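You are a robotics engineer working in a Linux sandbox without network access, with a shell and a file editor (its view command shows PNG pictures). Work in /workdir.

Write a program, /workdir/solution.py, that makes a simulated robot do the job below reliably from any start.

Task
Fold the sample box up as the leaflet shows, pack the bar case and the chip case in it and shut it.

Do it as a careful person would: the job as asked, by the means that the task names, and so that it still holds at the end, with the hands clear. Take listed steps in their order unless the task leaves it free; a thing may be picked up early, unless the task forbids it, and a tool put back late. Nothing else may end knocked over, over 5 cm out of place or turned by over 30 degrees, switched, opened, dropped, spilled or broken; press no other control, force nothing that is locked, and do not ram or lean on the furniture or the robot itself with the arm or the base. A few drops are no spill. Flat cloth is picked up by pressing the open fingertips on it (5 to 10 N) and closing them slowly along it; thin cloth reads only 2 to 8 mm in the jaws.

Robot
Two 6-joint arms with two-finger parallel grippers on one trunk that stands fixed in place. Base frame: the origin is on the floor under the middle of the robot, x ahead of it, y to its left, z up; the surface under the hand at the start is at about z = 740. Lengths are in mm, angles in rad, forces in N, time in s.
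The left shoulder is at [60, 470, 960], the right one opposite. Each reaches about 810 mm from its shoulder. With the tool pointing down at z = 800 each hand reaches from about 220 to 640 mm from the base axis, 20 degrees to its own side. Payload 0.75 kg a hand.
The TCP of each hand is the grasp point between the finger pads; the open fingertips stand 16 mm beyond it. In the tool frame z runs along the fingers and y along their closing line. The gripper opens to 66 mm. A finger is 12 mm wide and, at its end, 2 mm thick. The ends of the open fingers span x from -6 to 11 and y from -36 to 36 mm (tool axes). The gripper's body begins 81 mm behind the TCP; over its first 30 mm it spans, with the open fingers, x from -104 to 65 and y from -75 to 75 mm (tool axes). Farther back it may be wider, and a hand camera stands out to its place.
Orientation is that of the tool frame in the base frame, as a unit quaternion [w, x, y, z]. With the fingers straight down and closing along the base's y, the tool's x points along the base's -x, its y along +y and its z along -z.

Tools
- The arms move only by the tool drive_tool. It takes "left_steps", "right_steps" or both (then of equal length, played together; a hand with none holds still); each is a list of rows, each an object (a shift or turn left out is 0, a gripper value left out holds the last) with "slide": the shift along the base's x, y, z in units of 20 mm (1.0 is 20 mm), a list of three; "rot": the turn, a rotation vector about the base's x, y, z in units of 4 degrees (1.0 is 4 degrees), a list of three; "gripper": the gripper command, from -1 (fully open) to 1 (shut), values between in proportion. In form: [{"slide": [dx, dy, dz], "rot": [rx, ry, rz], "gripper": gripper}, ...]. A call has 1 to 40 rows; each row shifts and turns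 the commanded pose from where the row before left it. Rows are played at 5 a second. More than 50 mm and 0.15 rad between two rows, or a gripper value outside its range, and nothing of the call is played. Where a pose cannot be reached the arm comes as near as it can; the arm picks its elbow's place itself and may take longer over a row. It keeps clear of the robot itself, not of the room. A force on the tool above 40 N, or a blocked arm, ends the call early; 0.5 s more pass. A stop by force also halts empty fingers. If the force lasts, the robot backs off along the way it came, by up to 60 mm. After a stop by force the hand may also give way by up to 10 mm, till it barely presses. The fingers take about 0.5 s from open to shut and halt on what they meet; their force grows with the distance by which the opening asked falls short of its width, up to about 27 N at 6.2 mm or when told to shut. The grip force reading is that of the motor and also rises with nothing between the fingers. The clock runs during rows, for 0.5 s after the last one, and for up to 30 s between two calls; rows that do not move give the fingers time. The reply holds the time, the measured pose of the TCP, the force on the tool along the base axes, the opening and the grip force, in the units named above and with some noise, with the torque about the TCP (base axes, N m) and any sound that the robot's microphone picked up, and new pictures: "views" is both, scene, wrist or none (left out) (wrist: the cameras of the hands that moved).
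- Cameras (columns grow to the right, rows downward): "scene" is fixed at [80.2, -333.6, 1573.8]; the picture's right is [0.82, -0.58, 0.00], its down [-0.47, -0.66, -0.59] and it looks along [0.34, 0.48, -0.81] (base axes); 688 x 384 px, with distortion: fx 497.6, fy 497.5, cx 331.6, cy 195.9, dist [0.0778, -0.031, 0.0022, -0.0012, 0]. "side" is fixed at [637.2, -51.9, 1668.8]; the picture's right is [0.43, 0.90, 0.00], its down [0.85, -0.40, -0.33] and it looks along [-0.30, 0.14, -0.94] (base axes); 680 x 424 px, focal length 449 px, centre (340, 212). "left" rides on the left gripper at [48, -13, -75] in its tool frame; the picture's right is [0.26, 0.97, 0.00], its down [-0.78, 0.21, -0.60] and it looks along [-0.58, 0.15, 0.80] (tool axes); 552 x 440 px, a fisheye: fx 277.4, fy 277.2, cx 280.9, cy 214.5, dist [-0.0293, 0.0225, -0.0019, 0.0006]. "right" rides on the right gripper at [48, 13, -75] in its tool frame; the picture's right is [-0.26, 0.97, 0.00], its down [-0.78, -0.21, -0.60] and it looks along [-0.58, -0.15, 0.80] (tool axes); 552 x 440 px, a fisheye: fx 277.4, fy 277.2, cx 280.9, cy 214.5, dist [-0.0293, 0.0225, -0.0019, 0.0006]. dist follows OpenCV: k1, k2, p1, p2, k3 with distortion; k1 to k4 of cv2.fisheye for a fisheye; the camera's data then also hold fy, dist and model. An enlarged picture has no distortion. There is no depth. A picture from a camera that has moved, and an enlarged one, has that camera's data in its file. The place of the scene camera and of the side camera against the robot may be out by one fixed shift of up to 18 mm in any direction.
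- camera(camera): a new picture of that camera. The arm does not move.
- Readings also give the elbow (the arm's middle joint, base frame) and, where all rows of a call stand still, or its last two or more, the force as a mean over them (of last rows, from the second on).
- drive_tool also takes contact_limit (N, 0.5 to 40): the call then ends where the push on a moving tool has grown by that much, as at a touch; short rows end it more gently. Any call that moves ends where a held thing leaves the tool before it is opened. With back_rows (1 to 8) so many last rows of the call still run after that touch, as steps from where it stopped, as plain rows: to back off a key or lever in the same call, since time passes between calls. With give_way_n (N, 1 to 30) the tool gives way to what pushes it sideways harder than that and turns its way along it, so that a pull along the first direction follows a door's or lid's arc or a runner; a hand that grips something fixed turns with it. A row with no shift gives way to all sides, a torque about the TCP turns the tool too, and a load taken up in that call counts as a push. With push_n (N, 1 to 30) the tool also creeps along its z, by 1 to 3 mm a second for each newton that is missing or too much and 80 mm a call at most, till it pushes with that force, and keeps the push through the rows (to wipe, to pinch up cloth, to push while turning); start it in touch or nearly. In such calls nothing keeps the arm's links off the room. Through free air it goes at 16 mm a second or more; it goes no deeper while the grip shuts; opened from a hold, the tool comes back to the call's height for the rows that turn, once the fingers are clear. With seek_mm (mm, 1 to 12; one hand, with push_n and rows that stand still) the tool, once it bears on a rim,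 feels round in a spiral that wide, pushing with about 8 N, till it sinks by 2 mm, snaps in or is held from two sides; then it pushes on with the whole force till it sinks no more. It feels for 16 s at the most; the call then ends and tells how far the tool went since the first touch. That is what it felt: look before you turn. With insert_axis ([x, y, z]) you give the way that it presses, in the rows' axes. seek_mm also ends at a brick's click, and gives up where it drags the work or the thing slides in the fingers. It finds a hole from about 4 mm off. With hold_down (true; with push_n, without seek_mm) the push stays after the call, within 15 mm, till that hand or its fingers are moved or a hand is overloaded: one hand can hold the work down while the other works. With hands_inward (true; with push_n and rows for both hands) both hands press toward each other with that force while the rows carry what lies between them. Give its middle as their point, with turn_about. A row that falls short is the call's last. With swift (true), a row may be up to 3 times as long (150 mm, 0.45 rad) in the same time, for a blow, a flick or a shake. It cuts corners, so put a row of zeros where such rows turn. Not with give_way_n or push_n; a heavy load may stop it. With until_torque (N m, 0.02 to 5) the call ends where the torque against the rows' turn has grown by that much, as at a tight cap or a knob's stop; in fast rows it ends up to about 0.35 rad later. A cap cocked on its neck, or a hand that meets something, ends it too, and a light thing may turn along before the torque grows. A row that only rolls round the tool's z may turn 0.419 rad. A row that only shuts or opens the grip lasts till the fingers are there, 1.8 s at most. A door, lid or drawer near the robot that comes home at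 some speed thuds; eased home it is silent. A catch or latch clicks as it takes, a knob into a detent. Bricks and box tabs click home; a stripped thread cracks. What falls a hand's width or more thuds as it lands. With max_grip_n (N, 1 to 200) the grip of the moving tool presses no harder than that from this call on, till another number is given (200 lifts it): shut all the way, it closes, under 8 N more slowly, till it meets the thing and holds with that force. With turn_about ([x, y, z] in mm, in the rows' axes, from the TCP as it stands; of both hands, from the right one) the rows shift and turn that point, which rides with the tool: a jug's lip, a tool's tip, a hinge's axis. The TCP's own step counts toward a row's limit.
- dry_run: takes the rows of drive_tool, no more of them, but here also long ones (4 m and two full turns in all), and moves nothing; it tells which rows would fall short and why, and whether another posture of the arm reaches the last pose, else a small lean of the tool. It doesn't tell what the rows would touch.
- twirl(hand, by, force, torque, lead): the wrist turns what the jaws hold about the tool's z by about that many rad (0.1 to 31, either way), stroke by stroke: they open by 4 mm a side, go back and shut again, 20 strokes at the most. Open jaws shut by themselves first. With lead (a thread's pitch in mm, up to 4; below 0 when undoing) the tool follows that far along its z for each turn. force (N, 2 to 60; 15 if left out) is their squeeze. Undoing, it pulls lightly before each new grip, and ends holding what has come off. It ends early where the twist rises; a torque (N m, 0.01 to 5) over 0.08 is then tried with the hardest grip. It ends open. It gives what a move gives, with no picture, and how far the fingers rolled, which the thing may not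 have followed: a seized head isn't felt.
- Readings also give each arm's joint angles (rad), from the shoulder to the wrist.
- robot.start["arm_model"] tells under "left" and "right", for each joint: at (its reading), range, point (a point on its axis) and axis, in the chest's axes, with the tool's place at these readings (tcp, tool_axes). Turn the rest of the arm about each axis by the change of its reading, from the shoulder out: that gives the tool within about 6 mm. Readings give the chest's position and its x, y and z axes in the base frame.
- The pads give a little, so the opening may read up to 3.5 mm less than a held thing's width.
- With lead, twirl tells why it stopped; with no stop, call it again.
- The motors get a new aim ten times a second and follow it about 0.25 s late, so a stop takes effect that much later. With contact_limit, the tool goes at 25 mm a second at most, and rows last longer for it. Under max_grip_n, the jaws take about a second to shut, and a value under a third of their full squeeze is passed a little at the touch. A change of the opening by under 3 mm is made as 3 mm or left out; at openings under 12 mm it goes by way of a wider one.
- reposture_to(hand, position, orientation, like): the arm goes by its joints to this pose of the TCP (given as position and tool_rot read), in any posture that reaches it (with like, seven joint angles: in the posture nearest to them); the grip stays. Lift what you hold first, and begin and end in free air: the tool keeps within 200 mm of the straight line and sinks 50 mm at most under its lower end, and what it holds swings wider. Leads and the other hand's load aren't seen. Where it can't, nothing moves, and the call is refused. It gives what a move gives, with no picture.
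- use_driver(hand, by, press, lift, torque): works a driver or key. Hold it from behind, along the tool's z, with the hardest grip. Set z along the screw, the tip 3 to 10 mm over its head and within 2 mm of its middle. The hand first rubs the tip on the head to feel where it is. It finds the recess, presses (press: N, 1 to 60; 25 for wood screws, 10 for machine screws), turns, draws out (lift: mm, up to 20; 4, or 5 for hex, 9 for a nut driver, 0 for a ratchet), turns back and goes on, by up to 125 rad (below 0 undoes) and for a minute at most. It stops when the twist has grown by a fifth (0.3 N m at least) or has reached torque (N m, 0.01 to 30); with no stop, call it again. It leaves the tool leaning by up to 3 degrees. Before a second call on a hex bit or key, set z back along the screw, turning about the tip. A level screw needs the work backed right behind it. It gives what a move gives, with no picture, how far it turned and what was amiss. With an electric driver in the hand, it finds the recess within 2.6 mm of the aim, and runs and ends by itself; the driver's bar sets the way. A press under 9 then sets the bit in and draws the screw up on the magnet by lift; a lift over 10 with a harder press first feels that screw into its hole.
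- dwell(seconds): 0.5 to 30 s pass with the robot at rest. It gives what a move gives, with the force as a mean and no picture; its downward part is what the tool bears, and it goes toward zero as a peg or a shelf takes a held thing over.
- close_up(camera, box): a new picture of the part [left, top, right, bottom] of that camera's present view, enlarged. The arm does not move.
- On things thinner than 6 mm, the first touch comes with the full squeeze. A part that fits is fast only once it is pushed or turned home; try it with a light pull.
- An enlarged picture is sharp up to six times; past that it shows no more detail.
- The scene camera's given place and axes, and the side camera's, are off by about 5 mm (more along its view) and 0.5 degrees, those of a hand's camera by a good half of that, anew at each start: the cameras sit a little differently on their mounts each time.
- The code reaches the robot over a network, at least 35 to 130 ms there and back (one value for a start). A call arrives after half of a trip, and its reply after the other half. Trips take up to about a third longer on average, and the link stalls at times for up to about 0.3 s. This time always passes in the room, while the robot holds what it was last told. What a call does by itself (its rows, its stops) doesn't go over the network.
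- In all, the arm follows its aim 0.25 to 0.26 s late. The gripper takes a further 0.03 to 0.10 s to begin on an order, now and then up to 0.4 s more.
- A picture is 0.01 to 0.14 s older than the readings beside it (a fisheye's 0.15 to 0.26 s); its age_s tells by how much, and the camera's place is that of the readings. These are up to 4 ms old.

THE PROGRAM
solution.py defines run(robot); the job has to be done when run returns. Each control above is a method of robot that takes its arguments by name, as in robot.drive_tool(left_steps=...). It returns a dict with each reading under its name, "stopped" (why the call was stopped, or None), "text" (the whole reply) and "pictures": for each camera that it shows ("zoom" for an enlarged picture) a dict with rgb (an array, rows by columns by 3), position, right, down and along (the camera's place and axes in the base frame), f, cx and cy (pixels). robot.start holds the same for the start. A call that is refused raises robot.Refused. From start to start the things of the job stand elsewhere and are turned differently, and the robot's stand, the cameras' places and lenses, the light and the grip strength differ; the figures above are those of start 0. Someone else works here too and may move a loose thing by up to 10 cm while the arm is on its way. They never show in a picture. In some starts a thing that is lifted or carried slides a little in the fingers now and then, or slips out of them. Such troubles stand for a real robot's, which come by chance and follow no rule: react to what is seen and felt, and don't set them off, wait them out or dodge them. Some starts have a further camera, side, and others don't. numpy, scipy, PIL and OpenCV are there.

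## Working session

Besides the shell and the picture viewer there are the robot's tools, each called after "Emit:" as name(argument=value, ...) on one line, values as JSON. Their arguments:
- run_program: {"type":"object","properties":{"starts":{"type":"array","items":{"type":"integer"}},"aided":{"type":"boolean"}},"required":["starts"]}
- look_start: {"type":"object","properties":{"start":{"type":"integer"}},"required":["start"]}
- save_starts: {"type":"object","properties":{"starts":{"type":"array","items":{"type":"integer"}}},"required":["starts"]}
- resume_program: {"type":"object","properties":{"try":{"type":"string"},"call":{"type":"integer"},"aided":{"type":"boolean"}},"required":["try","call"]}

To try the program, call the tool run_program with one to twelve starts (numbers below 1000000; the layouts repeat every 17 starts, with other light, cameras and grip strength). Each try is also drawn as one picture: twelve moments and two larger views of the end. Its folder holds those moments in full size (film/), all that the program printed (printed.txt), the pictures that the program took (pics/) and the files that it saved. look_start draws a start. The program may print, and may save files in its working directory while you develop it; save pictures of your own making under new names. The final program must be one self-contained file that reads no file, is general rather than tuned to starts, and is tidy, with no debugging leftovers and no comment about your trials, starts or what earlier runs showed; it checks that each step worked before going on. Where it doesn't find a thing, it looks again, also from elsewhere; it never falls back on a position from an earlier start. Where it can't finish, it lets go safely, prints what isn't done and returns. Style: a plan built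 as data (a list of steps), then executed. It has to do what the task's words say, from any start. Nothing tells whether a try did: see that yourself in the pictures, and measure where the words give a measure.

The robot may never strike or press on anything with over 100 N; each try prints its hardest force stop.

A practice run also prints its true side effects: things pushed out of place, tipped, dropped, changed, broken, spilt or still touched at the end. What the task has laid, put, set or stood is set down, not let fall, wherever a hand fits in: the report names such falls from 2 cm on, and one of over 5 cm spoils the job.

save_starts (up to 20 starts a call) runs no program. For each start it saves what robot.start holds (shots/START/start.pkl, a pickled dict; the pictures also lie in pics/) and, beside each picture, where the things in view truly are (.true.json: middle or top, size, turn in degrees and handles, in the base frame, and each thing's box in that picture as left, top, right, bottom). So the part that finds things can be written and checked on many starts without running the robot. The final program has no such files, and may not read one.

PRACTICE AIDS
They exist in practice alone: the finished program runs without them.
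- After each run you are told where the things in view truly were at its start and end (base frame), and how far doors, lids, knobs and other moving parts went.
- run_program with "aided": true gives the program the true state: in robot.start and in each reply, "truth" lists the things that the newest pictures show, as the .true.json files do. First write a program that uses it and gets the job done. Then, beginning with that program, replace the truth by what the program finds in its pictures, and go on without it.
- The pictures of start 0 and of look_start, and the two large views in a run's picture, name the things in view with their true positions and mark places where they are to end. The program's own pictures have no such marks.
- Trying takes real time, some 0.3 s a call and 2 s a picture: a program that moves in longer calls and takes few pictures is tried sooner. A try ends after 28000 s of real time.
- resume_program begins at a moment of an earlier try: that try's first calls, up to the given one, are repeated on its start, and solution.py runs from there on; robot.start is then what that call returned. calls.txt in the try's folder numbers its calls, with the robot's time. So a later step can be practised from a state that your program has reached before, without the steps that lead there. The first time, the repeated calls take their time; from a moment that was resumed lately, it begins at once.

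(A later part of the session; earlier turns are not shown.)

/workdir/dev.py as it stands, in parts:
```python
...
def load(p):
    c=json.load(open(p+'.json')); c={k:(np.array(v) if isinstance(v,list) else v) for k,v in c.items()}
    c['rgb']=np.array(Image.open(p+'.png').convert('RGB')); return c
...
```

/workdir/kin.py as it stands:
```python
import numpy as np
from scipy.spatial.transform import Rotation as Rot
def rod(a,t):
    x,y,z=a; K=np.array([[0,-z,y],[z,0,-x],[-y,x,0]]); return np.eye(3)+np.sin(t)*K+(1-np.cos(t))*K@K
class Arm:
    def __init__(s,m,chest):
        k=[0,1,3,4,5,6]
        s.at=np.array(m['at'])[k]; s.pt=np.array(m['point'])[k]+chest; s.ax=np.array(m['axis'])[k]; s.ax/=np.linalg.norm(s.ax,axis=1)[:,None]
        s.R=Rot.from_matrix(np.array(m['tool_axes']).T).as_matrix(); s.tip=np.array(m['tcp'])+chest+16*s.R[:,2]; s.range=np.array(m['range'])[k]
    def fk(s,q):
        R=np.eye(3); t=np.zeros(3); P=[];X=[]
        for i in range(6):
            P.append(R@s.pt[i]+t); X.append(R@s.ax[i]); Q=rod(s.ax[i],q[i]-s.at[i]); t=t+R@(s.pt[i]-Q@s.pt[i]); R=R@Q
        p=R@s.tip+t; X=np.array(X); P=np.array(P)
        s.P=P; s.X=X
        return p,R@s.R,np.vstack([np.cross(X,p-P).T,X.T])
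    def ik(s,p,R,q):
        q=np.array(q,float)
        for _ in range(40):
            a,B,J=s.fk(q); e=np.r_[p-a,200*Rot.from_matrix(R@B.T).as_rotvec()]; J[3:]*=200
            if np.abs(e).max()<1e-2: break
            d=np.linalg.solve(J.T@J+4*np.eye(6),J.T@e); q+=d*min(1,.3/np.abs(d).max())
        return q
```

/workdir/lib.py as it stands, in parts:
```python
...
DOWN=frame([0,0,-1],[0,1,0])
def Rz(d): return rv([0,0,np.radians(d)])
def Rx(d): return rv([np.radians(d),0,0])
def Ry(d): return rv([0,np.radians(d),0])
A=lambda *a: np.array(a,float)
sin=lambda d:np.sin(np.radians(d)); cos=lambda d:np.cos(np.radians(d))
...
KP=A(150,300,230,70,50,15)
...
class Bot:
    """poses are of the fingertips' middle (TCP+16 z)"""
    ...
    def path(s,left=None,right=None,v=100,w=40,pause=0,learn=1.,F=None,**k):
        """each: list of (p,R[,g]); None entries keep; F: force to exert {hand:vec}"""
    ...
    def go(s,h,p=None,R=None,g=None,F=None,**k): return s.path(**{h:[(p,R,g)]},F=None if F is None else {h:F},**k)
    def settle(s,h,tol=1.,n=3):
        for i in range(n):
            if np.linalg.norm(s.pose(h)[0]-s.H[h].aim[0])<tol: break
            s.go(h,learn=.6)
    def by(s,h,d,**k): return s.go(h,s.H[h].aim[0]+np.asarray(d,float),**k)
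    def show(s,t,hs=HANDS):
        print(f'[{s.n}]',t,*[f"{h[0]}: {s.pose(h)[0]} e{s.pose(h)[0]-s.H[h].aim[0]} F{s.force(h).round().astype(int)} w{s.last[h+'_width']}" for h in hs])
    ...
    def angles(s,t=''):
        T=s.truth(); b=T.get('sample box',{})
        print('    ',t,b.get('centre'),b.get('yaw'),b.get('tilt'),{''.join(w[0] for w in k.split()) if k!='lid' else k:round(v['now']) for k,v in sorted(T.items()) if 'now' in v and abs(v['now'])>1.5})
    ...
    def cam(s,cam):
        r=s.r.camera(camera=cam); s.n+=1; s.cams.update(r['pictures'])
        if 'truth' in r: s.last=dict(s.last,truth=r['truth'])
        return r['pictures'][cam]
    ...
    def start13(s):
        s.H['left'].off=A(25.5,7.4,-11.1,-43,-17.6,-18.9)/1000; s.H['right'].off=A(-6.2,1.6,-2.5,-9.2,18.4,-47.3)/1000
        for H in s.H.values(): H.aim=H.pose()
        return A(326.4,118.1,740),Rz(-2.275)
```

Emit:
run_program(starts=[13], aided=true)

```text
start 13: the program ran to its end; ended at 36 s after 19 calls; force stops 0; side effects: sample box is still touched; picture: runs/017_start13/film.png
truly, at the start (base frame, mm): sample box middle [324.0, 120.0, 741.0], turned -2.0 degrees; bar case middle [367.0, -175.0, 748.0], turned -153.0 degrees; sample box inside top [324.0, 122.0, 743.0], turned -2.0 degrees; chip case middle [540.0, -120.0, 748.0], turned -175.0 degrees; sample box inner wall middle [320.0, -30.0, 741.0], turned to -0.0 degrees (shut 90.0, open 0.0); sample box wall top middle [321.0, 2.0, 741.0], turned to -0.0 degrees (shut 90.0, open 0.0); sample box front wall middle [322.0, 35.0, 741.0], turned to -0.0 degrees (shut 90.0, open 0.0); sample box left side middle [224.0, 123.0, 741.0], turned to -0.0 degrees (shut 90.0, open 0.0); sample box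 left front ear middle [221.0, 41.0, 741.0], turned to -0.0 degrees (shut 90.0, open 0.0); sample box right front ear middle [422.0, 35.0, 741.0], turned to -0.0 degrees (shut 90.0, open 0.0); sample box left back ear middle [226.0, 206.0, 741.0], turned to 0.0 degrees (shut 90.0, open 0.0); sample box back wall middle [327.0, 206.0, 741.0], turned to -0.0 degrees (shut 90.0, open 0.0); sample box right side middle [425.0, 117.0, 741.0], turned to -0.0 degrees (shut 90.0, open 0.0); sample box right back ear middle [427.0, 200.0, 741.0], turned to 0.0 degrees (shut 90.0, open 0.0); sample box left lid wing middle [243.0, 292.0, 741.0], turned to 0.0 degrees (shut 90.0, open 0.0); sample box lid middle [330.0, 286.0, 741.0], turned to -0.0 degrees (shut 90.0, open 0.0)
truly, at the end (base frame, mm): sample box middle [321.0, 120.0, 741.0], turned 0.0 degrees; bar case middle [367.0, -175.0, 748.0], turned -153.0 degrees; sample box inside top [321.0, 122.0, 743.0], turned 0.0 degrees; chip case middle [540.0, -120.0, 748.0], turned -175.0 degrees; sample box front wall middle [321.0, 34.0, 741.0], turned to 0.0 degrees (shut 90.0, open 0.0); sample box right side middle [422.0, 120.0, 741.0], turned to 0.0 degrees (shut 90.0, open 0.0); sample box right back ear middle [422.0, 202.0, 742.0], turned to 0.0 degrees (shut 90.0, open 0.0); sample box wall top middle [321.0, 2.0, 742.0], turned to -0.0 degrees (shut 90.0, open 0.0); sample box left front ear middle [220.0, 38.0, 742.0], turned to 0.0 degrees (shut 90.0, open 0.0); sample box left side middle [220.0, 120.0, 742.0], turned to 0.0 degrees (shut 90.0, open 0.0); sample box inner wall middle [320.0, -30.0, 742.0], turned to -0.0 degrees (shut 90.0, open 0.0); sample box back wall middle [322.0, 206.0, 741.0],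 turned to 0.0 degrees (shut 90.0, open 0.0); sample box right front ear middle [421.0, 37.0, 741.0], turned to 0.0 degrees (shut 90.0, open 0.0); sample box right lid wing middle [409.0, 288.0, 742.0], turned to 0.0 degrees (shut 90.0, open 0.0); sample box left back ear middle [221.0, 203.0, 742.0], turned to 0.0 degrees (shut 90.0, open 0.0); sample box lid middle [322.0, 286.0, 742.0], turned to -0.0 degrees (shut 90.0, open 0.0)
truly, parts that move: sample box inner wall turns from 90 (shut) to 0 (open) degrees: -0 at the start, -0 to -0 on the way, -0 at the end; sample box wall top turns from 90 (shut) to 0 (open) degrees: -0 at the start, -0 to -0 on the way, -0 at the end; sample box front wall turns from 90 (shut) to 0 (open) degrees: -0 at the start, -0 to -0 on the way, 0 at the end; sample box left side turns from 90 (shut) to 0 (open) degrees: -0 at the start, -0 to -0 on the way, 0 at the end; sample box left front ear turns from 90 (shut) to 0 (open) degrees: -0 at the start, -0 to -0 on the way, 0 at the end; sample box right front ear turns from 90 (shut) to 0 (open) degrees: -0 at the start, -0 to -0 on the way, 0 at the end; sample box left back ear turns from 90 (shut) to 0 (open) degrees: 0 at the start, 0 to 0 on the way, 0 at the end; sample box back wall turns from 90 (shut) to 0 (open) degrees: -0 at the start, -0 to -0 on the way, 0 at the end
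[6] above l: [419.6 252.2 898.6] e[-0.4  2.2 -1.4] F[0 0 2] w66.0 r: [299.1  78.6 746.5] e[-0.7 -0.5 -0.5] F[ 2  5 -3] w66.0
[7] hold l: [419.6 252.3 898.4] e[-0.4  2.3 -1.6] F[0 1 2] w66.0 r: [297.1  76.8 744. ] e[-2.7 -2.3  1. ] F[ 7 13 11] w66.0
      [324.0, 120.0, 741.0] -2.0 0 {}
[9] above l: [435.7 151.3 762.3] e[ 0.8 -0.5  0.3] F[2 0 2] w66.0 r: [297.   76.6 744. ] e[-2.8 -2.5  1. ] F[ 5 11 12] w66.0
[11] edge l: [429.2 151.8 754.6] e[ 1.8 -0.3  0.7] F[15 -8 -2] w66.0 r: [296.9  76.4 743.9] e[-2.9 -2.7  0.9] F[ 6  9 11] w66.0
[12] push l: [424.2 155.  755.6] e[6.3 2.5 1.6] F[19 -8 -3] w66.0 r: [296.1  76.8 744. ] e[-3.8 -2.3  1. ] F[ 3  7 12] w66.0
      [322.0, 120.0, 741.0] -1.0 0 {}
[13] 90 l: [372.5 154.5 798.5] e[ 1.9  0.1 -1.9] F[10 -7 -3] w66.0 r: [295.7  76.6 743.9] e[-4.1 -2.5  0.9] F[ 4  8 10] w66.0
      [321.0, 121.0, 741.0] 0.0 0 {}
[14] 90 l: [371.5 154.6 798. ] e[ 0.9  0.2 -2.4] F[10 -7 -4] w66.0
      [321.0, 121.0, 741.0] 0.0 0 {}
[15] back l: [412.1 151.9 769.5] e[-0.1 -0.8 -0.2] F[-11   8   2] w66.0
      [321.0, 120.0, 741.0] 0.0 0 {}
[16] 120 l: [348.5 154.5 793.5] e[ 0.5 -0.8 -1.5] F[10 -7 -5] w66.0
      [321.0, 120.0, 741.0] 0.0 0 {}
[17] back l: [409.7 152.2 770.2] e[-2.4 -0.6  0.5] F[-12   7   2] w66.0
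      [321.0, 120.0, 741.0] 0.0 0 {}
[18] 140 l: [336.5 154.4 784.4] e[ 0.7 -1.4 -0.9] F[ 9 -7 -3] w66.0
      [321.0, 120.0, 741.0] 0.0 0 {}
[19] back l: [411.5 151.5 769.5] e[-0.6 -1.2 -0.2] F[-11   7   2] w66.0
      [321.0, 120.0, 741.0] 0.0 0 {}
```

```bash
cd /workdir; cat > solution.py <<'E'
import sys; sys.path.insert(0,'/workdir')
from lib import *
def run(robot):
    b=Bot(robot); o,Q=b.start13()
    def P(lam,w=66,u=65,z=3,v=0):
        R=Q@Ry(lam)@Rz(90)@DOWN; ty=Q@Ry(lam)@A(1,0,0)
        return o+Q@A(u,v,z)+w/2*ty-3*R[:,0],R
    b.go('left',*P(2.4,z=60),-1,v=150); b.go('left',*P(2.4,z=8),pause=1); b.settle('left',.5); b.show('above')
    F=[0,0,-22]
    b.go('left',*P(2.4),pause=1,F=F,v=30,views='wrist'); b.show('hold'); b.angles()
    b.go('left',*P(2.4,64),1-61.5/33,pause=3,F=F,views='wrist'); b.show('pinch'); b.angles(); print(b.last['left_grip_force'])
    for lam in(-5,-15,-30,-45):
        b.go('left',*P(lam,64),F=F,views='wrist'); b.show(lam,['left']); b.angles(); print(b.last['left_grip_force'])
    b.go('left',*P(-45,64,z=30),-1,views='wrist'); b.show(lam,['left']); b.angles()
    b.go('left',*P(0,64,z=90),-1,views='wrist'); b.show(lam,['left']); b.angles()
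E
```

```text
(no output)
```

Emit:
run_program(starts=[13], aided=true)

```text
start 13: the program ran to its end; ended at 17 s after 13 calls; force stops 0; side effects: none; picture: runs/018_start13/film.png
truly, at the start (base frame, mm): sample box middle [324.0, 120.0, 741.0], turned -2.0 degrees; bar case middle [367.0, -175.0, 748.0], turned -153.0 degrees; sample box inside top [324.0, 122.0, 743.0], turned -2.0 degrees; chip case middle [540.0, -120.0, 748.0], turned -175.0 degrees; sample box inner wall middle [320.0, -30.0, 741.0], turned to -0.0 degrees (shut 90.0, open 0.0); sample box wall top middle [321.0, 2.0, 741.0], turned to -0.0 degrees (shut 90.0, open 0.0); sample box front wall middle [322.0, 35.0, 741.0], turned to -0.0 degrees (shut 90.0, open 0.0); sample box left side middle [224.0, 123.0, 741.0], turned to -0.0 degrees (shut 90.0, open 0.0); sample box left front ear middle [221.0, 41.0, 741.0], turned to -0.0 degrees (shut 90.0, open 0.0); sample box right front ear middle [422.0, 35.0, 741.0], turned to -0.0 degrees (shut 90.0, open 0.0); sample box left back ear middle [226.0, 206.0, 741.0], turned to 0.0 degrees (shut 90.0, open 0.0); sample box back wall middle [327.0, 206.0, 741.0], turned to -0.0 degrees (shut 90.0, open 0.0); sample box right side middle [425.0, 117.0, 741.0], turned to -0.0 degrees (shut 90.0, open 0.0); sample box right back ear middle [427.0, 200.0, 741.0], turned to 0.0 degrees (shut 90.0, open 0.0); sample box left lid wing middle [243.0, 292.0, 741.0], turned to 0.0 degrees (shut 90.0, open 0.0); sample box lid middle [330.0, 286.0, 741.0], turned to -0.0 degrees (shut 90.0, open 0.0)
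truly, at the end (base frame, mm): sample box middle [322.0, 121.0, 741.0], turned -1.0 degrees; bar case middle [367.0, -175.0, 748.0], turned -153.0 degrees; sample box inside top [322.0, 123.0, 743.0], turned -1.0 degrees; chip case middle [540.0, -120.0, 748.0], turned -175.0 degrees; sample box right side middle [422.0, 119.0, 747.0], turned to 11.1 degrees (shut 90.0, open 0.0); sample box right front ear middle [420.0, 37.0, 747.0], turned to 0.0 degrees (shut 90.0, open 0.0); sample box right back ear middle [423.0, 202.0, 747.0], turned to 0.1 degrees (shut 90.0, open 0.0); sample box front wall middle [320.0, 35.0, 742.0], turned to 0.0 degrees (shut 90.0, open 0.0); sample box back wall middle [323.0, 207.0, 742.0], turned to 0.0 degrees (shut 90.0, open 0.0); sample box wall top middle [320.0, 3.0, 742.0], turned to -0.0 degrees (shut 90.0, open 0.0); sample box right lid wing middle [411.0, 288.0, 742.0], turned to 0.0 degrees (shut 90.0, open 0.0); sample box inner wall middle [319.0, -29.0, 742.0], turned to -0.0 degrees (shut 90.0, open 0.0); sample box left side middle [221.0, 122.0, 741.0], turned to -0.0 degrees (shut 90.0, open 0.0); sample box lid middle [324.0, 287.0, 742.0], turned to -0.0 degrees (shut 90.0, open 0.0); sample box left front ear middle [220.0, 40.0, 742.0], turned to 0.0 degrees (shut 90.0, open 0.0); sample box left back ear middle [222.0, 205.0, 742.0], turned to 0.0 degrees (shut 90.0, open 0.0)
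truly, parts that move: sample box inner wall turns from 90 (shut) to 0 (open) degrees: -0 at the start, -0 to -0 on the way, -0 at the end; sample box wall top turns from 90 (shut) to 0 (open) degrees: -0 at the start, -0 to -0 on the way, -0 at the end; sample box front wall turns from 90 (shut) to 0 (open) degrees: -0 at the start, -0 to 0.1 on the way, 0 at the end; sample box left side turns from 90 (shut) to 0 (open) degrees: -0 at the start, -0 to -0 on the way, -0 at the end; sample box left front ear turns from 90 (shut) to 0 (open) degrees: -0 at the start, -0 to -0 on the way, 0 at the end; sample box right front ear turns from 90 (shut) to 0 (open) degrees: -0 at the start, -0 to -0 on the way, 0 at the end; sample box left back ear turns from 90 (shut) to 0 (open) degrees: 0 at the start, 0 to 0 on the way, 0 at the end; sample box back wall turns from 90 (shut) to 0 (open) degrees: -0 at the start, -0 to 0.1 on the way, 0 at the end
[5] above l: [423.9 117.8 746.1] e[-0.5  0.6 -0.5] F[ 2 -1 -3] w66.0 r: [ 322.7 -154.4 1000.1] e[0.2 0.4 0.8] F[-2 -2 -2] w66.0
[6] hold l: [421.9 120.  741.8] e[-2.6  2.8  0.2] F[ 2  0 22] w66.0 r: [ 322.7 -154.4 1000.1] e[0.2 0.4 0.8] F[-2 -1 -1] w66.0
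      [322.0, 121.0, 741.0] -2.0 0 {}
[7] pinch l: [422.2 119.9 741.8] e[-1.3  2.7  0.2] F[-6  8 22] w64.5 r: [ 322.7 -154.4 1000.2] e[0.2 0.4 0.9] F[-1 -2 -1] w66.0
      [323.0, 121.0, 741.0] -2.0 0 {}
8.0
[8] -5 l: [421.6 120.2 746.1] e[-1.7  2.9  0.3] F[11 -8 11] w64.0
      [323.0, 120.0, 741.0] -2.0 0 {'rs': 8}
6.9
[9] -15 l: [419.8 120.7 751.5] e[-2.6  3.4  0.3] F[ 8 -8 12] w63.6
      [322.0, 120.0, 741.0] -1.0 0 {'rs': 19}
5.2
[10] -30 l: [416.6 120.7 758.2] e[-2.6  3.3 -0.8] F[ 4 -6 14] w62.7
      [322.0, 120.0, 741.0] -1.0 0 {'rs': 32}
2.7
   ! left hand out of reach, approached as far as the arm can: row 1 (row 1: joint 6 at its end (1 is at the shoulder); short by 15.0 mm and 0.07 rad)
[11] -45 l: [416.5 120.6 758.4] e[ 2.4  3.  -7.2] F[ 2 -4 14] w62.7
      [322.0, 120.0, 741.0] -1.0 0 {'rs': 33}
2.3
[12] -45 l: [424.2 118.9 797.5] e[10.1  1.3  4.9] F[-1  2 -4] w65.6
      [322.0, 121.0, 741.0] -1.0 0 {'rs': 11}
   ! left hand out of reach, approached as far as the arm can: row 1 (row 1: joint 6 at its end (1 is at the shoulder); short by 4.0 mm and 0.017 rad)
[13] -45 l: [422.6 112.8 802.7] e[ -0.8  -4.4 -27.3] F[ 6 -8 -4] w65.6
      [322.0, 121.0, 741.0] -1.0 0 {'rs': 11}
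```

```bash
cd /workdir
cat > solution.py <<'E'
import sys; sys.path.insert(0,'/workdir')
from lib import *
def run(robot):
    b=Bot(robot); o,Q=b.start13()
    def P(lam,w=66,u=65,z=3,v=0):
        R=Q@Ry(lam)@Rz(-90)@DOWN; ty=Q@Ry(lam)@A(1,0,0)
        return o+Q@A(u,v,z)+w/2*ty-3*R[:,0],R
    b.go('left',*P(2.4,z=60),-1,v=150); b.go('left',*P(2.4,z=8),pause=1); b.settle('left',.5); b.show('above')
    F=[0,0,-20]
    b.go('left',*P(2.4),pause=1,F=F,v=30); b.show('hold')
    b.go('left',*P(2.4,64),1-61.5/33,pause=3,F=F); b.show('pinch')
    b.go('left',*P(-30,64),F=F); b.go('left',*P(-30,64),1-58/33,F=F,pause=2); b.go('left',*P(-45,62),F=F,views='wrist'); b.show(45,['left']); b.angles(); print(b.last['left_grip_force'])
    b.go('left',*P(-45,64,u=70,z=10),-1); b.go('left',*P(-20,64,z=90),-1,views='wrist'); b.angles()
    RR=Q@Rx(20)@Rz(90)@DOWN
    b.go('right',o+Q@A(-35,-45,25),RR,-1,pause=1,v=150); b.go('right',o+Q@A(-35,-45,7),pause=1); b.settle('right')
    b.go('right',o+Q@A(-35,-45,3),pause=1,F=[0,0,-20]); b.show('hold')
    RL=Q@Ry(15)@Rz(-90)@DOWN; ty=RL[:,1]*np.sign(RL[2,1])
    def F(u,z,v=35): return o+Q@A(u,v,z)+33*ty-3*RL[:,0]
    arc=lambda t,r: F(71.5+r*cos(t)+1.2*sin(t),1.5+r*sin(t)-1.2*cos(t))
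    b.go('left',F(137,80),RL,-1); b.go('left',F(137,10),pause=1); b.go('left',arc(20,52),pause=1); b.show('under')
    for top in(60,75,90,105,120,135,150):
        b.path(left=[(arc(t,50),None) for t in range(30,top+1,15)],v=80,learn=0,views='wrist'); b.show(top,['left']); b.angles()
        b.path(left=[(arc(t,50),None) for t in range(top,14,-15)],v=80,learn=0,views='wrist'); b.angles('back')
    b.last=robot.dwell(seconds=20); b.cam('left'); b.angles('later')
E
```

```text
(no output)
```

Emit:
run_program(starts=[13], aided=true)

```text
start 13: the program ran to its end; ended at 78 s after 36 calls; force stops 0; side effects: sample box is still touched; sample box front is still touched; sample box left side is still touched; picture: runs/019_start13/film.png
truly, at the start (base frame, mm): sample box middle [324.0, 120.0, 741.0], turned -2.0 degrees; bar case middle [367.0, -175.0, 748.0], turned -153.0 degrees; sample box inside top [324.0, 122.0, 743.0], turned -2.0 degrees; chip case middle [540.0, -120.0, 748.0], turned -175.0 degrees; sample box inner wall middle [320.0, -30.0, 741.0], turned to -0.0 degrees (shut 90.0, open 0.0); sample box wall top middle [321.0, 2.0, 741.0], turned to -0.0 degrees (shut 90.0, open 0.0); sample box front wall middle [322.0, 35.0, 741.0], turned to -0.0 degrees (shut 90.0, open 0.0); sample box left side middle [224.0, 123.0, 741.0], turned to -0.0 degrees (shut 90.0, open 0.0); sample box left front ear middle [221.0, 41.0, 741.0], turned to -0.0 degrees (shut 90.0, open 0.0); sample box right front ear middle [422.0, 35.0, 741.0], turned to -0.0 degrees (shut 90.0, open 0.0); sample box left back ear middle [226.0, 206.0, 741.0], turned to 0.0 degrees (shut 90.0, open 0.0); sample box back wall middle [327.0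, 206.0, 741.0], turned to -0.0 degrees (shut 90.0, open 0.0); sample box right side middle [425.0, 117.0, 741.0], turned to -0.0 degrees (shut 90.0, open 0.0); sample box right back ear middle [427.0, 200.0, 741.0], turned to 0.0 degrees (shut 90.0, open 0.0); sample box left lid wing middle [243.0, 292.0, 741.0], turned to 0.0 degrees (shut 90.0, open 0.0); sample box lid middle [330.0, 286.0, 741.0], turned to -0.0 degrees (shut 90.0, open 0.0)
truly, at the end (base frame, mm): sample box middle [317.0, 126.0, 742.0], turned 4.0 degrees; bar case middle [367.0, -175.0, 748.0], turned -153.0 degrees; sample box inside top [317.0, 128.0, 744.0], turned 4.0 degrees; chip case middle [540.0, -120.0, 748.0], turned -175.0 degrees; sample box right side middle [403.0, 131.0, 768.0], turned to 61.6 degrees (shut 90.0, open 0.0); sample box front wall middle [323.0, 41.0, 741.0], turned to 0.8 degrees (shut 90.0, open 0.0); sample box right back ear middle [397.0, 214.0, 769.0], turned to 0.1 degrees (shut 90.0, open 0.0); sample box left front ear middle [222.0, 37.0, 742.0], turned to 1.3 degrees (shut 90.0, open 0.0); sample box wall top middle [325.0, 8.0, 741.0], turned to 0.0 degrees (shut 90.0, open 0.0); sample box left side middle [217.0, 120.0, 742.0], turned to 0.0 degrees (shut 90.0, open 0.0); sample box right front ear middle [408.0, 49.0, 766.0], turned to -1.2 degrees (shut 90.0, open 0.0); sample box inner wall middle [327.0, -24.0, 742.0], turned to 0.0 degrees (shut 90.0, open 0.0); sample box back wall middle [312.0, 212.0, 743.0], turned to -1.1 degrees (shut 90.0, open 0.0); sample box left back ear middle [212.0, 202.0, 743.0], turned to 0.1 degrees (shut 90.0, open 0.0); sample box right lid wing middle [394.0, 300.0, 742.0], turned to 0.0 degrees (shut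 90.0, open 0.0); sample box lid middle [307.0, 292.0, 742.0], turned to -0.0 degrees (shut 90.0, open 0.0)
truly, parts that move: sample box inner wall turns from 90 (shut) to 0 (open) degrees: -0 at the start, -0 to -0 on the way, 0 at the end; sample box wall top turns from 90 (shut) to 0 (open) degrees: -0 at the start, -0 to -0 on the way, 0 at the end; sample box front wall turns from 90 (shut) to 0 (open) degrees: -0 at the start, -0 to 2 on the way, 0.8 at the end; sample box left side turns from 90 (shut) to 0 (open) degrees: -0 at the start, -0 to 0.1 on the way, 0 at the end; sample box left front ear turns from 90 (shut) to 0 (open) degrees: -0 at the start, -0 to 1.9 on the way, 1.3 at the end; sample box right front ear turns from 90 (shut) to 0 (open) degrees: -0 at the start, -1.5 to -0 on the way, -1.2 at the end; sample box left back ear turns from 90 (shut) to 0 (open) degrees: 0 at the start, 0 to 0.1 on the way, 0.1 at the end; sample box back wall turns from 90 (shut) to 0 (open) degrees: -0 at the start, -1.1 to 0.2 on the way, -1.1 at the end
[5] above l: [423.8 111.6 745.2] e[-0.4  0.4 -1.5] F[ 7 -6 -3] w66.0 r: [ 322.7 -154.4 1000.1] e[0.2 0.4 0.8] F[-1 -2 -2] w66.0
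[6] hold l: [422.3 113.8 741.9] e[-1.9  2.6  0.3] F[ 8 -6 22] w66.0 r: [ 322.7 -154.4 1000.1] e[0.2 0.4 0.8] F[-2 -1 -1] w66.0
[7] pinch l: [422.1 113.6 741.9] e[-1.   2.4  0.3] F[ 5 -3 23] w65.3 r: [ 322.7 -154.4 1000.2] e[0.2 0.4 0.9] F[-1 -2 -2] w66.0
[10] 45 l: [410.2 114.3 763.7] e[-2.9  2.7 -1.2] F[-3  4 28] w55.9
      [323.0, 120.0, 741.0] -1.0 0 {'rs': 11}
0.0
      [323.0, 120.0, 741.0] -1.0 0 {'rs': 11}
[17] hold l: [428.2 110.  846.8] e[ 6.9 -1.3  5.9] F[ 0  0 -4] w65.8 r: [289.7  74.  745.7] e[ 0.1 -0.6  2.7] F[ 4  4 15] w66.0
[20] under l: [418.6 149.1 764. ] e[ 2.1  2.6 -2.7] F[14 -8 -4] w66.0 r: [289.7  73.6 745.9] e[ 0.  -0.9  2.9] F[ 2  2 17] w66.0
[21] 60 l: [396.5 148.1 793.3] e[3.2 0.7 0.6] F[12 -7 -3] w66.0
      [324.0, 123.0, 743.0] -1.0 2 {'fw': 2, 'lfe': 2, 'rs': 58}
     back [324.0, 123.0, 742.0] -1.0 0 {'rs': 27}
[23] 75 l: [382.  146.2 796.9] e[ 0.6 -1.7 -1.2] F[11 -8 -5] w66.0
      [324.0, 123.0, 743.0] -1.0 2 {'fw': 2, 'lfe': 2, 'rs': 73}
     back [324.0, 123.0, 742.0] -1.0 0 {'rs': 34}
[25] 90 l: [370.  146.1 800.2] e[ 1.5 -2.4  0.2] F[12 -7 -5] w66.0
      [324.0, 123.0, 743.0] -1.0 2 {'fw': 2, 'lfe': 2, 'rs': 87}
     back [324.0, 123.0, 742.0] -1.0 1 {'rs': 42}
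[27] 105 l: [360.3 148.4 800.3] e[ 4.8 -0.6  1.7] F[15 -7 -4] w66.0
      [323.0, 124.0, 743.0] 0.0 1 {'rs': 97}
     back [323.0, 124.0, 742.0] 0.0 1 {'rs': 48}
[29] 120 l: [349.6 151.2 798.7] e[6.3 1.8 4.8] F[11 -4 -2] w66.0
      [321.0, 125.0, 742.0] 2.0 0 {'rs': 106}
     back [321.0, 125.0, 742.0] 1.0 0 {'rs': 53}
[31] 135 l: [342.  152.5 793.4] e[9.2 2.6 7.2] F[14  0  1] w66.0
      [319.0, 126.0, 741.0] 3.0 0 {'rs': 114}
     back [318.0, 126.0, 742.0] 3.0 1 {'rs': 58}
[33] 150 l: [340.3 151.5 789.7] e[15.7  1.3 13.6] F[17  5 24] w65.8
      [318.0, 127.0, 742.0] 4.0 0 {'rs': 117}
     back [318.0, 126.0, 742.0] 4.0 1 {'rs': 62}
     later [317.0, 126.0, 742.0] 4.0 1 {'rs': 62}
```

```bash
cd /workdir
ls runs/019_start13/film runs/019_start13/pics | tr '\n' ' '; python3 - <<'E'
import pickle,numpy as np
from lib import *
log,m=pickle.load(open('runs/019_start13/log.pkl','rb'))
for d in log[-16:]: print(d['n'],d['h'],d['read'][0],d['F'],d['M'])
E
```

```text
runs/019_start13/film: 00_0s.png 01_5s.png 02_10s.png 03_16s.png 04_21s.png 05_26s.png 06_39s.png 07_45s.png 08_52s.png 09_57s.png 10_78s.png 11_78s.png  runs/019_start13/pics: 000_left.json 000_left.png 000_right.json 000_right.png 000_scene.json 000_scene.png 000_side.json 000_side.png 012_left.json 012_left.png 015_left.json 015_left.png 026_left.json 026_left.png 027_left.json 027_left.png 029_left.json 029_left.png 030_left.json 030_left.png 031_left.json 031_left.png 032_left.json 032_left.png 034_left.json 034_left.png 035_left.json 035_left.png 036_left.json 036_left.png 038_left.json 038_left.png 039_left.json 039_left.png 040_left.json 040_left.png 042_left.json 042_left.png 043_left.json 043_left.png 047_left.json 047_left.png 19 left [429.7 151.4 762.9] [3.5, -2.4, 3.2] [0.13, 0.1, -0.04]
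20 left [417.  154.4 767.4] [13.5, -8.0, -4.5] [0.1, 0.16, -0.03]
21 left [394.7 153.2 796.6] [12.5, -6.6, -3.4] [0.15, 0.05, -0.06]
22 left [413.8 150.3 767.4] [-10.5, 7.2, 1.7] [0.11, 0.12, -0.01]
23 left [380.1 151.2 800.1] [11.2, -8.0, -4.9] [0.14, 0.12, -0.07]
24 left [412.2 149.8 765.7] [-8.6, 7.2, 2.4] [0.05, 0.19, 0.02]
25 left [368.1 151.  803.4] [11.5, -7.3, -4.6] [0.13, 0.05, -0.1]
26 left [412.6 148.7 766.2] [-10.2, 5.7, 1.5] [0.06, 0.16, 0.04]
27 left [358.3 153.2 803.5] [14.7, -7.1, -4.4] [0.12, 0.43, 0.01]
28 left [413.2 149.3 767. ] [-8.2, 6.9, 1.4] [0.03, 0.18, 0.01]
29 left [347.6 156.  801.8] [10.7, -4.1, -1.5] [0.02, 0.06, -0.08]
30 left [412.6 149.5 767.5] [-9.1, 7.7, 2.2] [0.09, 0.21, 0.03]
31 left [340.  157.2 796.5] [13.9, -0.1, 1.4] [-0.5, 0.49, -0.28]
32 left [413.4 150.5 766.9] [-9.0, 6.8, 2.6] [0.03, 0.2, 0.03]
33 left [338.4 156.2 792.7] [17.2, 4.7, 24.1] [-1.23, 2.04, -0.28]
34 left [412.6 150.1 767.3] [-9.6, 7.6, 1.6] [0.06, 0.15, 0.0]
```

View /workdir/runs/019_start13/film.png

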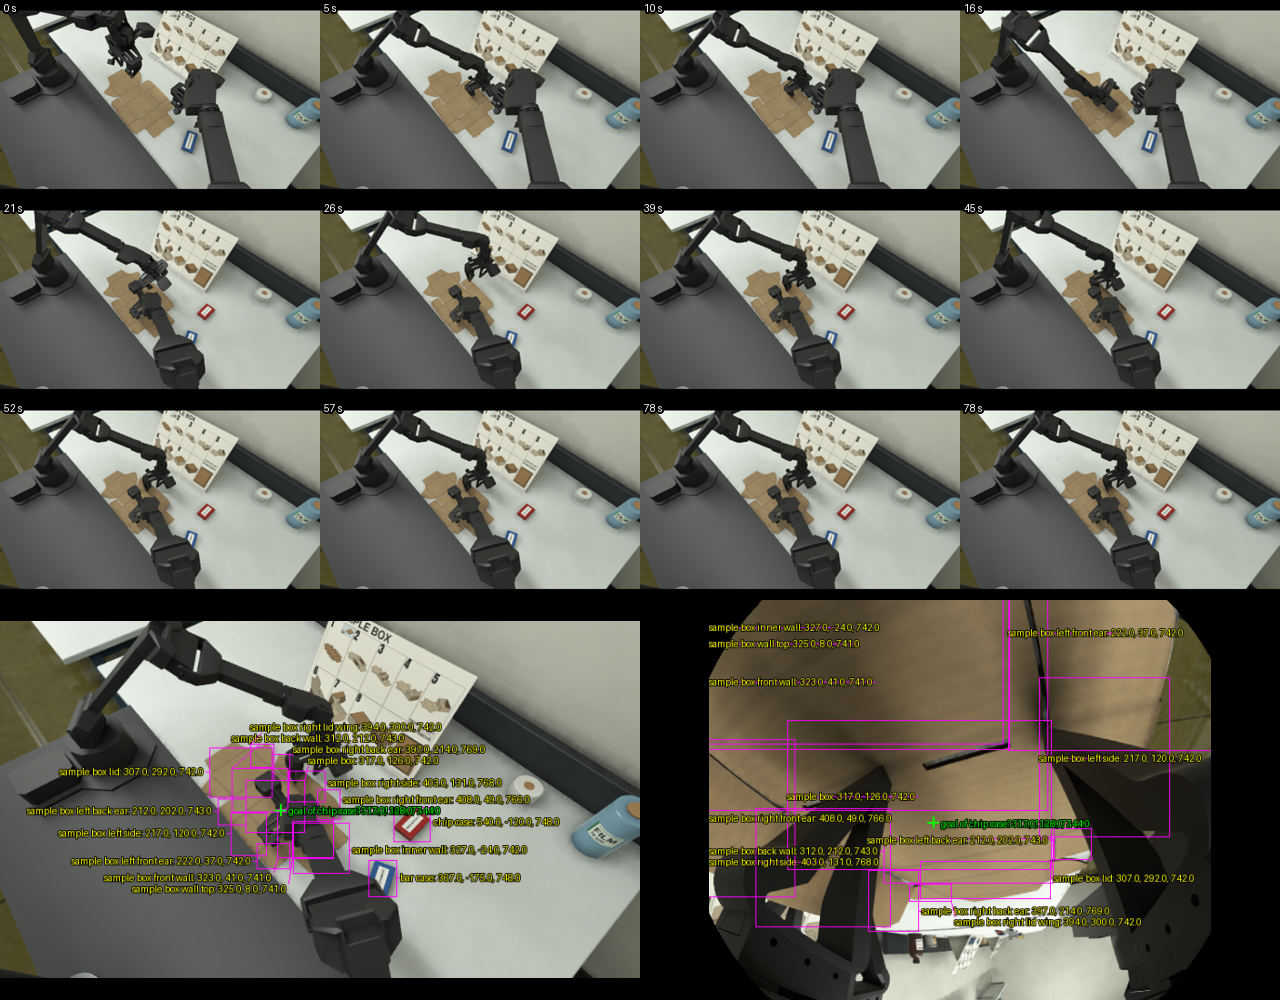

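```bash
cd /workdir; cat > solution.py <<'E'
import sys; sys.path.insert(0,'/workdir')
from lib import *
def run(robot):
    b=Bot(robot); b.start13(); o,Q=A(319.4,124.1,740),Rz(3.7)
    b.by('right',[0,0,20]); RR=Q@Rx(25)@Rz(90)@DOWN
    b.go('right',o+Q@A(-30,-100,15),RR); b.go('right',o+Q@A(-30,-100,7),pause=1); b.settle('right')
    b.go('right',o+Q@A(-30,-100,3),pause=1,F=[0,0,-20]); b.show('hold')
    RL=Q@Ry(15)@Rz(-90)@DOWN; ty=RL[:,1]*np.sign(RL[2,1])
    def F(u,z,v=35): return o+Q@A(u,v,z)+33*ty-3*RL[:,0]
    arc=lambda t,r: F(71.5+r*cos(t)+1.2*sin(t),1.5+r*sin(t)-1.2*cos(t))
    b.go('left',arc(45,50),RL)
    for top in(120,135,150,165,178):
        b.path(left=[(arc(t,50),None) for t in [*range(60,top,15),top]],v=80,learn=0,views='wrist'); b.show(top); b.angles()
        b.path(left=[(arc(t,50),None) for t in range(top,44,-15)],v=80,learn=0,views='wrist'); b.angles('back')
E
```

```text
(no output)
```

Emit:
resume_program(try="runs/019_start13", call=34, aided=true)

```text
start 13: the program ran to its end; ended at 87 s after 17 calls; force stops 1, the hardest at 41 N; side effects: sample box front is still touched; picture: runs/020_start13/film.png
truly, at the start (base frame, mm): sample box middle [324.0, 120.0, 741.0], turned -2.0 degrees; bar case middle [367.0, -175.0, 748.0], turned -153.0 degrees; sample box inside top [324.0, 122.0, 743.0], turned -2.0 degrees; chip case middle [540.0, -120.0, 748.0], turned -175.0 degrees; sample box inner wall middle [320.0, -30.0, 741.0], turned to -0.0 degrees (shut 90.0, open 0.0); sample box wall top middle [321.0, 2.0, 741.0], turned to -0.0 degrees (shut 90.0, open 0.0); sample box front wall middle [322.0, 35.0, 741.0], turned to -0.0 degrees (shut 90.0, open 0.0); sample box left side middle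 [224.0, 123.0, 741.0], turned to -0.0 degrees (shut 90.0, open 0.0); sample box left front ear middle [221.0, 41.0, 741.0], turned to -0.0 degrees (shut 90.0, open 0.0); sample box right front ear middle [422.0, 35.0, 741.0], turned to -0.0 degrees (shut 90.0, open 0.0); sample box left back ear middle [226.0, 206.0, 741.0], turned to 0.0 degrees (shut 90.0, open 0.0); sample box back wall middle [327.0, 206.0, 741.0], turned to -0.0 degrees (shut 90.0, open 0.0); sample box right side middle [425.0, 117.0, 741.0], turned to -0.0 degrees (shut 90.0, open 0.0); sample box right back ear middle [427.0, 200.0, 741.0], turned to 0.0 degrees (shut 90.0, open 0.0); sample box left lid wing middle [243.0, 292.0, 741.0], turned to 0.0 degrees (shut 90.0, open 0.0); sample box lid middle [330.0, 286.0, 741.0], turned to -0.0 degrees (shut 90.0, open 0.0)
truly, at the end (base frame, mm): sample box middle [311.0, 89.0, 742.0], turned 14.0 degrees; bar case middle [367.0, -175.0, 748.0], turned -153.0 degrees; sample box inside top [311.0, 91.0, 743.0], turned 14.0 degrees; chip case middle [540.0, -120.0, 748.0], turned -175.0 degrees; sample box front wall middle [331.0, 6.0, 741.0], turned to 0.3 degrees (shut 90.0, open 0.0); sample box right back ear middle [366.0, 187.0, 771.0], turned to 1.0 degrees (shut 90.0, open 0.0); sample box wall top middle [339.0, -26.0, 742.0], turned to 0.3 degrees (shut 90.0, open 0.0); sample box right side middle [386.0, 107.0, 770.0], turned to 79.0 degrees (shut 90.0, open 0.0); sample box left front ear middle [233.0, -15.0, 742.0], turned to 1.2 degrees (shut 90.0, open 0.0); sample box inner wall middle [346.0, -57.0, 742.0], turned to 0.1 degrees (shut 90.0, open 0.0); sample box left side middle [213.0, 66.0, 742.0], turned to 0.2 degrees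 (shut 90.0, open 0.0); sample box back wall middle [291.0, 173.0, 742.0], turned to -0.5 degrees (shut 90.0, open 0.0); sample box right front ear middle [406.0, 27.0, 770.0], turned to -1.3 degrees (shut 90.0, open 0.0); sample box right lid wing middle [356.0, 274.0, 742.0], turned to 0.1 degrees (shut 90.0, open 0.0); sample box lid middle [272.0, 251.0, 742.0], turned to 0.0 degrees (shut 90.0, open 0.0); sample box left back ear middle [194.0, 146.0, 742.0], turned to 0.1 degrees (shut 90.0, open 0.0)
truly, parts that move: sample box inner wall turns from 90 (shut) to 0 (open) degrees: -0 at the start, -0 to 0.1 on the way, 0.1 at the end; sample box wall top turns from 90 (shut) to 0 (open) degrees: -0 at the start, -0 to 0.3 on the way, 0.3 at the end; sample box front wall turns from 90 (shut) to 0 (open) degrees: -0 at the start, -0 to 2 on the way, 0.3 at the end; sample box left side turns from 90 (shut) to 0 (open) degrees: -0 at the start, -0 to 0.2 on the way, 0.2 at the end; sample box left front ear turns from 90 (shut) to 0 (open) degrees: -0 at the start, -0 to 1.9 on the way, 1.2 at the end; sample box right front ear turns from 90 (shut) to 0 (open) degrees: -0 at the start, -1.9 to -0 on the way, -1.3 at the end; sample box left back ear turns from 90 (shut) to 0 (open) degrees: 0 at the start, 0 to 0.1 on the way, 0.1 at the end; sample box back wall turns from 90 (shut) to 0 (open) degrees: -0 at the start, -2.3 to 0.2 on the way, -0.5 at the end
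[6] hold l: [416.1 144.5 763.3] e[ 2.  -0.4 -0.5] F[-6  4  3] w65.8 r: [295.6  21.7 746.7] e[-0.4 -0.6  3.7] F[-2  4 28] w65.6
[8] 120 l: [336.2 158.4 796.7] e[3.2 1.4 2.8] F[10 -6 -3] w66.0 r: [295.6  21.6 746.7] e[-0.3 -0.8  3.7] F[-2  4 27] w65.6
      [324.0, 91.0, 742.0] 5.0 1 {'bw': -2, 'rbe': 5, 'rs': 119}
     back [324.0, 91.0, 742.0] 5.0 0 {'rs': 64}
[10] 135 l: [326.9 157.3 789.5] e[4.5 1.  3.3] F[10 -6 -2] w66.0 r: [295.5  21.5 746.7] e[-0.4 -0.9  3.7] F[-1  5 27] w65.6
      [324.0, 91.0, 742.0] 5.0 1 {'bw': -2, 'rbe': 3, 'rs': 132}
     back [324.0, 91.0, 742.0] 5.0 0 {'rs': 69}
[12] 150 l: [325.7 157.4 784.1] e[11.4  1.6  8. ] F[11 -2 18] w65.8 r: [295.2  21.6 746.6] e[-0.7 -0.8  3.6] F[ 0  6 25] w65.6
      [324.0, 91.0, 741.0] 5.0 0 {'rfe': -2, 'rs': 136}
     back [324.0, 91.0, 742.0] 5.0 0 {'rs': 74}
[14] 165 l: [327.8 156.8 781.3] e[18.8  1.4 17.1] F[13  0 28] w65.8 r: [295.3  21.5 746.6] e[-0.6 -0.9  3.6] F[-1  6 26] w65.6
      [324.0, 91.0, 741.0] 5.0 0 {'rfe': -2, 'rs': 137}
     back [324.0, 91.0, 742.0] 5.0 0 {'rs': 77}
STOP stopped in row 9 (left hand): the force on the tool passed its limit at 41 N (the readings are from after the stop); the commanded pose is now the measured one
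[16] 178 l: [329.9 154.2 779.4] e[0. 0. 0.] F[-2  2  2] w65.8 r: [295.3  21.6 747.1] e[-0.6 -0.8  4.1] F[0 0 5] w65.8
      [324.0, 91.0, 741.0] 5.0 0 {'rfe': -2, 'rs': 136}
     back [311.0, 89.0, 742.0] 14.0 0 {'rs': 79}
```

```bash
cd /workdir
cat > solution.py <<'E'
import sys; sys.path.insert(0,'/workdir')
from lib import *
def run(robot):
    b=Bot(robot); b.start13(); o,Q=A(326.4,89.1,740),Rz(4.7)
    b.by('right',[0,0,20]); RR=Q@Rx(25)@Rz(90)@DOWN
    b.by('right',[0,0,20])
    o,Q=A(319.4,124.1,740),Rz(3.7)
    b.go('right',o+Q@A(-30,-100,35),RR); b.go('right',o+Q@A(-30,-100,7),pause=1); b.settle('right')
    b.go('right',o+Q@A(-30,-100,3),pause=1,F=[0,0,-20]); b.show('hold')
    RL=Q@Ry(15)@Rz(-90)@DOWN; ty=RL[:,1]*np.sign(RL[2,1])
    def F(u,z,v=0): return o+Q@A(u,v,z)+33*ty-3*RL[:,0]
    arc=lambda t,r: F(71.5+r*cos(t)+1.2*sin(t),1.5+r*sin(t)-1.2*cos(t))
    b.go('left',arc(45,50),RL)
    for top,T in((138,.5),(138,5),(138,15),(138,30),(138,60),(145,.5)):
        b.path(left=[(arc(t,50),None) for t in [*range(60,top,15),top]],v=80,learn=0,views='wrist'); b.show(top); b.angles()
        while T>0: robot.dwell(seconds=min(T,30)); T-=30
        b.path(left=[(arc(t,50),None) for t in range(top,44,-15)],v=80,learn=0,views='wrist'); b.angles('back')
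    robot.dwell(seconds=30); b.cam('left'); b.angles('later')
E
```

```text
(no output)
```

Emit:
resume_program(try="runs/019_start13", call=34, aided=true)

```text
start 13: the program ran to its end; ended at 237 s after 29 calls; force stops 0; side effects: sample box front is still touched; picture: runs/021_start13/film.png
truly, at the start (base frame, mm): sample box middle [324.0, 120.0, 741.0], turned -2.0 degrees; bar case middle [367.0, -175.0, 748.0], turned -153.0 degrees; sample box inside top [324.0, 122.0, 743.0], turned -2.0 degrees; chip case middle [540.0, -120.0, 748.0], turned -175.0 degrees; sample box inner wall middle [320.0, -30.0, 741.0], turned to -0.0 degrees (shut 90.0, open 0.0); sample box wall top middle [321.0, 2.0, 741.0], turned to -0.0 degrees (shut 90.0, open 0.0); sample box front wall middle [322.0, 35.0, 741.0], turned to -0.0 degrees (shut 90.0, open 0.0); sample box left side middle [224.0, 123.0, 741.0], turned to -0.0 degrees (shut 90.0, open 0.0); sample box left front ear middle [221.0, 41.0, 741.0], turned to -0.0 degrees (shut 90.0, open 0.0); sample box right front ear middle [422.0, 35.0, 741.0], turned to -0.0 degrees (shut 90.0, open 0.0); sample box left back ear middle [226.0, 206.0, 741.0], turned to 0.0 degrees (shut 90.0, open 0.0); sample box back wall middle [327.0, 206.0, 741.0], turned to -0.0 degrees (shut 90.0, open 0.0); sample box right side middle [425.0, 117.0, 741.0], turned to -0.0 degrees (shut 90.0, open 0.0); sample box right back ear middle [427.0, 200.0, 741.0], turned to 0.0 degrees (shut 90.0, open 0.0); sample box left lid wing middle [243.0, 292.0, 741.0], turned to 0.0 degrees (shut 90.0, open 0.0); sample box lid middle [330.0, 286.0, 741.0], turned to -0.0 degrees (shut 90.0, open 0.0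)
truly, at the end (base frame, mm): sample box middle [312.0, 114.0, 742.0], turned 3.0 degrees; bar case middle [367.0, -175.0, 748.0], turned -153.0 degrees; sample box inside top [312.0, 116.0, 743.0], turned 3.0 degrees; chip case middle [540.0, -120.0, 748.0], turned -175.0 degrees; sample box front wall middle [317.0, 28.0, 741.0], turned to -0.1 degrees (shut 90.0, open 0.0); sample box wall top middle [319.0, -4.0, 741.0], turned to 0.9 degrees (shut 90.0, open 0.0); sample box right side middle [388.0, 118.0, 770.0], turned to 80.9 degrees (shut 90.0, open 0.0); sample box inner wall middle [320.0, -36.0, 742.0], turned to -0.0 degrees (shut 90.0, open 0.0); sample box right back ear middle [384.0, 201.0, 770.0], turned to -1.3 degrees (shut 90.0, open 0.0); sample box left front ear middle [216.0, 26.0, 742.0], turned to 0.9 degrees (shut 90.0, open 0.0); sample box right front ear middle [393.0, 36.0, 770.0], turned to -1.3 degrees (shut 90.0, open 0.0); sample box left side middle [211.0, 108.0, 742.0], turned to 0.1 degrees (shut 90.0, open 0.0); sample box back wall middle [307.0, 200.0, 742.0], turned to -0.1 degrees (shut 90.0, open 0.0); sample box right lid wing middle [389.0, 287.0, 742.0], turned to 0.0 degrees (shut 90.0, open 0.0); sample box lid middle [303.0, 280.0, 742.0], turned to 0.0 degrees (shut 90.0, open 0.0); sample box left back ear middle [207.0, 191.0, 742.0], turned to 0.1 degrees (shut 90.0, open 0.0)
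truly, parts that move: sample box inner wall turns from 90 (shut) to 0 (open) degrees: -0 at the start, -0 to -0 on the way, -0 at the end; sample box wall top turns from 90 (shut) to 0 (open) degrees: -0 at the start, -0 to 0.9 on the way, 0.9 at the end; sample box front wall turns from 90 (shut) to 0 (open) degrees: -0 at the start, -0.1 to 0.8 on the way, -0.1 at the end; sample box left side turns from 90 (shut) to 0 (open) degrees: -0 at the start, -0 to 0.1 on the way, 0.1 at the end; sample box left front ear turns from 90 (shut) to 0 (open) degrees: -0 at the start, -0 to 1.3 on the way, 0.9 at the end; sample box right front ear turns from 90 (shut) to 0 (open) degrees: -0 at the start, -2.1 to -0 on the way, -1.3 at the end; sample box left back ear turns from 90 (shut) to 0 (open) degrees: 0 at the start, 0 to 0.1 on the way, 0.1 at the end; sample box back wall turns from 90 (shut) to 0 (open) degrees: -0 at the start, -1.1 to -0 on the way, -0.1 at the end
[7] hold l: [416.3 144.4 763.4] e[ 2.2 -0.5 -0.4] F[-5  4  2] w65.8 r: [295.8  21.7 746.7] e[-0.1 -0.7  3.7] F[-2 -1 20] w66.0
[9] 138 l: [324.8 121.8 786.5] e[1.9 0.5 2.1] F[ 4 -3  4] w65.8 r: [295.9  21.6 746.6] e[-0.  -0.7  3.6] F[-1 -2 22] w66.0
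      [313.0, 114.0, 741.0] 3.0 0 {'rs': 131}
     back [313.0, 114.0, 742.0] 3.0 0 {'rs': 71}
[11] 138 l: [325.8 120.8 785.9] e[ 2.9 -0.5  1.5] F[ 4 -1  4] w65.8 r: [295.9  21.6 746.6] e[-0.  -0.7  3.6] F[-1 -2 24] w66.0
      [313.0, 114.0, 741.0] 3.0 0 {'rs': 130}
     back [313.0, 114.0, 742.0] 3.0 0 {'rs': 78}
[13] 138 l: [326.  122.4 787.4] e[3.1 1.1 3. ] F[ 4 -3  3] w65.8 r: [295.8  21.6 746.6] e[-0.1 -0.8  3.6] F[ 0  1 24] w66.0
      [313.0, 114.0, 741.0] 3.0 0 {'rs': 129}
     back [312.0, 114.0, 742.0] 3.0 0 {'rs': 79}
[15] 138 l: [324.1 122.4 786.7] e[1.3 1.1 2.3] F[ 3 -2  4] w65.8 r: [295.7  21.6 746.6] e[-0.2 -0.8  3.6] F[ 0 -1 24] w66.0
      [312.0, 114.0, 741.0] 3.0 0 {'rs': 131}
     back [312.0, 114.0, 742.0] 3.0 0 {'rs': 80}
[17] 138 l: [324.7 122.3 786.9] e[1.9 1.  2.5] F[ 4 -2  4] w65.8 r: [295.6  21.6 746.6] e[-0.3 -0.8  3.6] F[ 2  0 24] w66.0
      [312.0, 114.0, 741.0] 3.0 0 {'rs': 130}
     back [312.0, 114.0, 742.0] 3.0 0 {'rs': 81}
[19] 145 l: [322.2 122.3 783.3] e[3.2 1.3 3.6] F[ 4 -1  6] w65.8 r: [295.5  21.6 746.6] e[-0.4 -0.7  3.6] F[ 2  0 24] w66.0
      [312.0, 114.0, 741.0] 3.0 0 {'rs': 135}
     back [312.0, 114.0, 742.0] 3.0 0 {'rs': 81}
     later [312.0, 114.0, 742.0] 3.0 0 {'rs': 81}
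```

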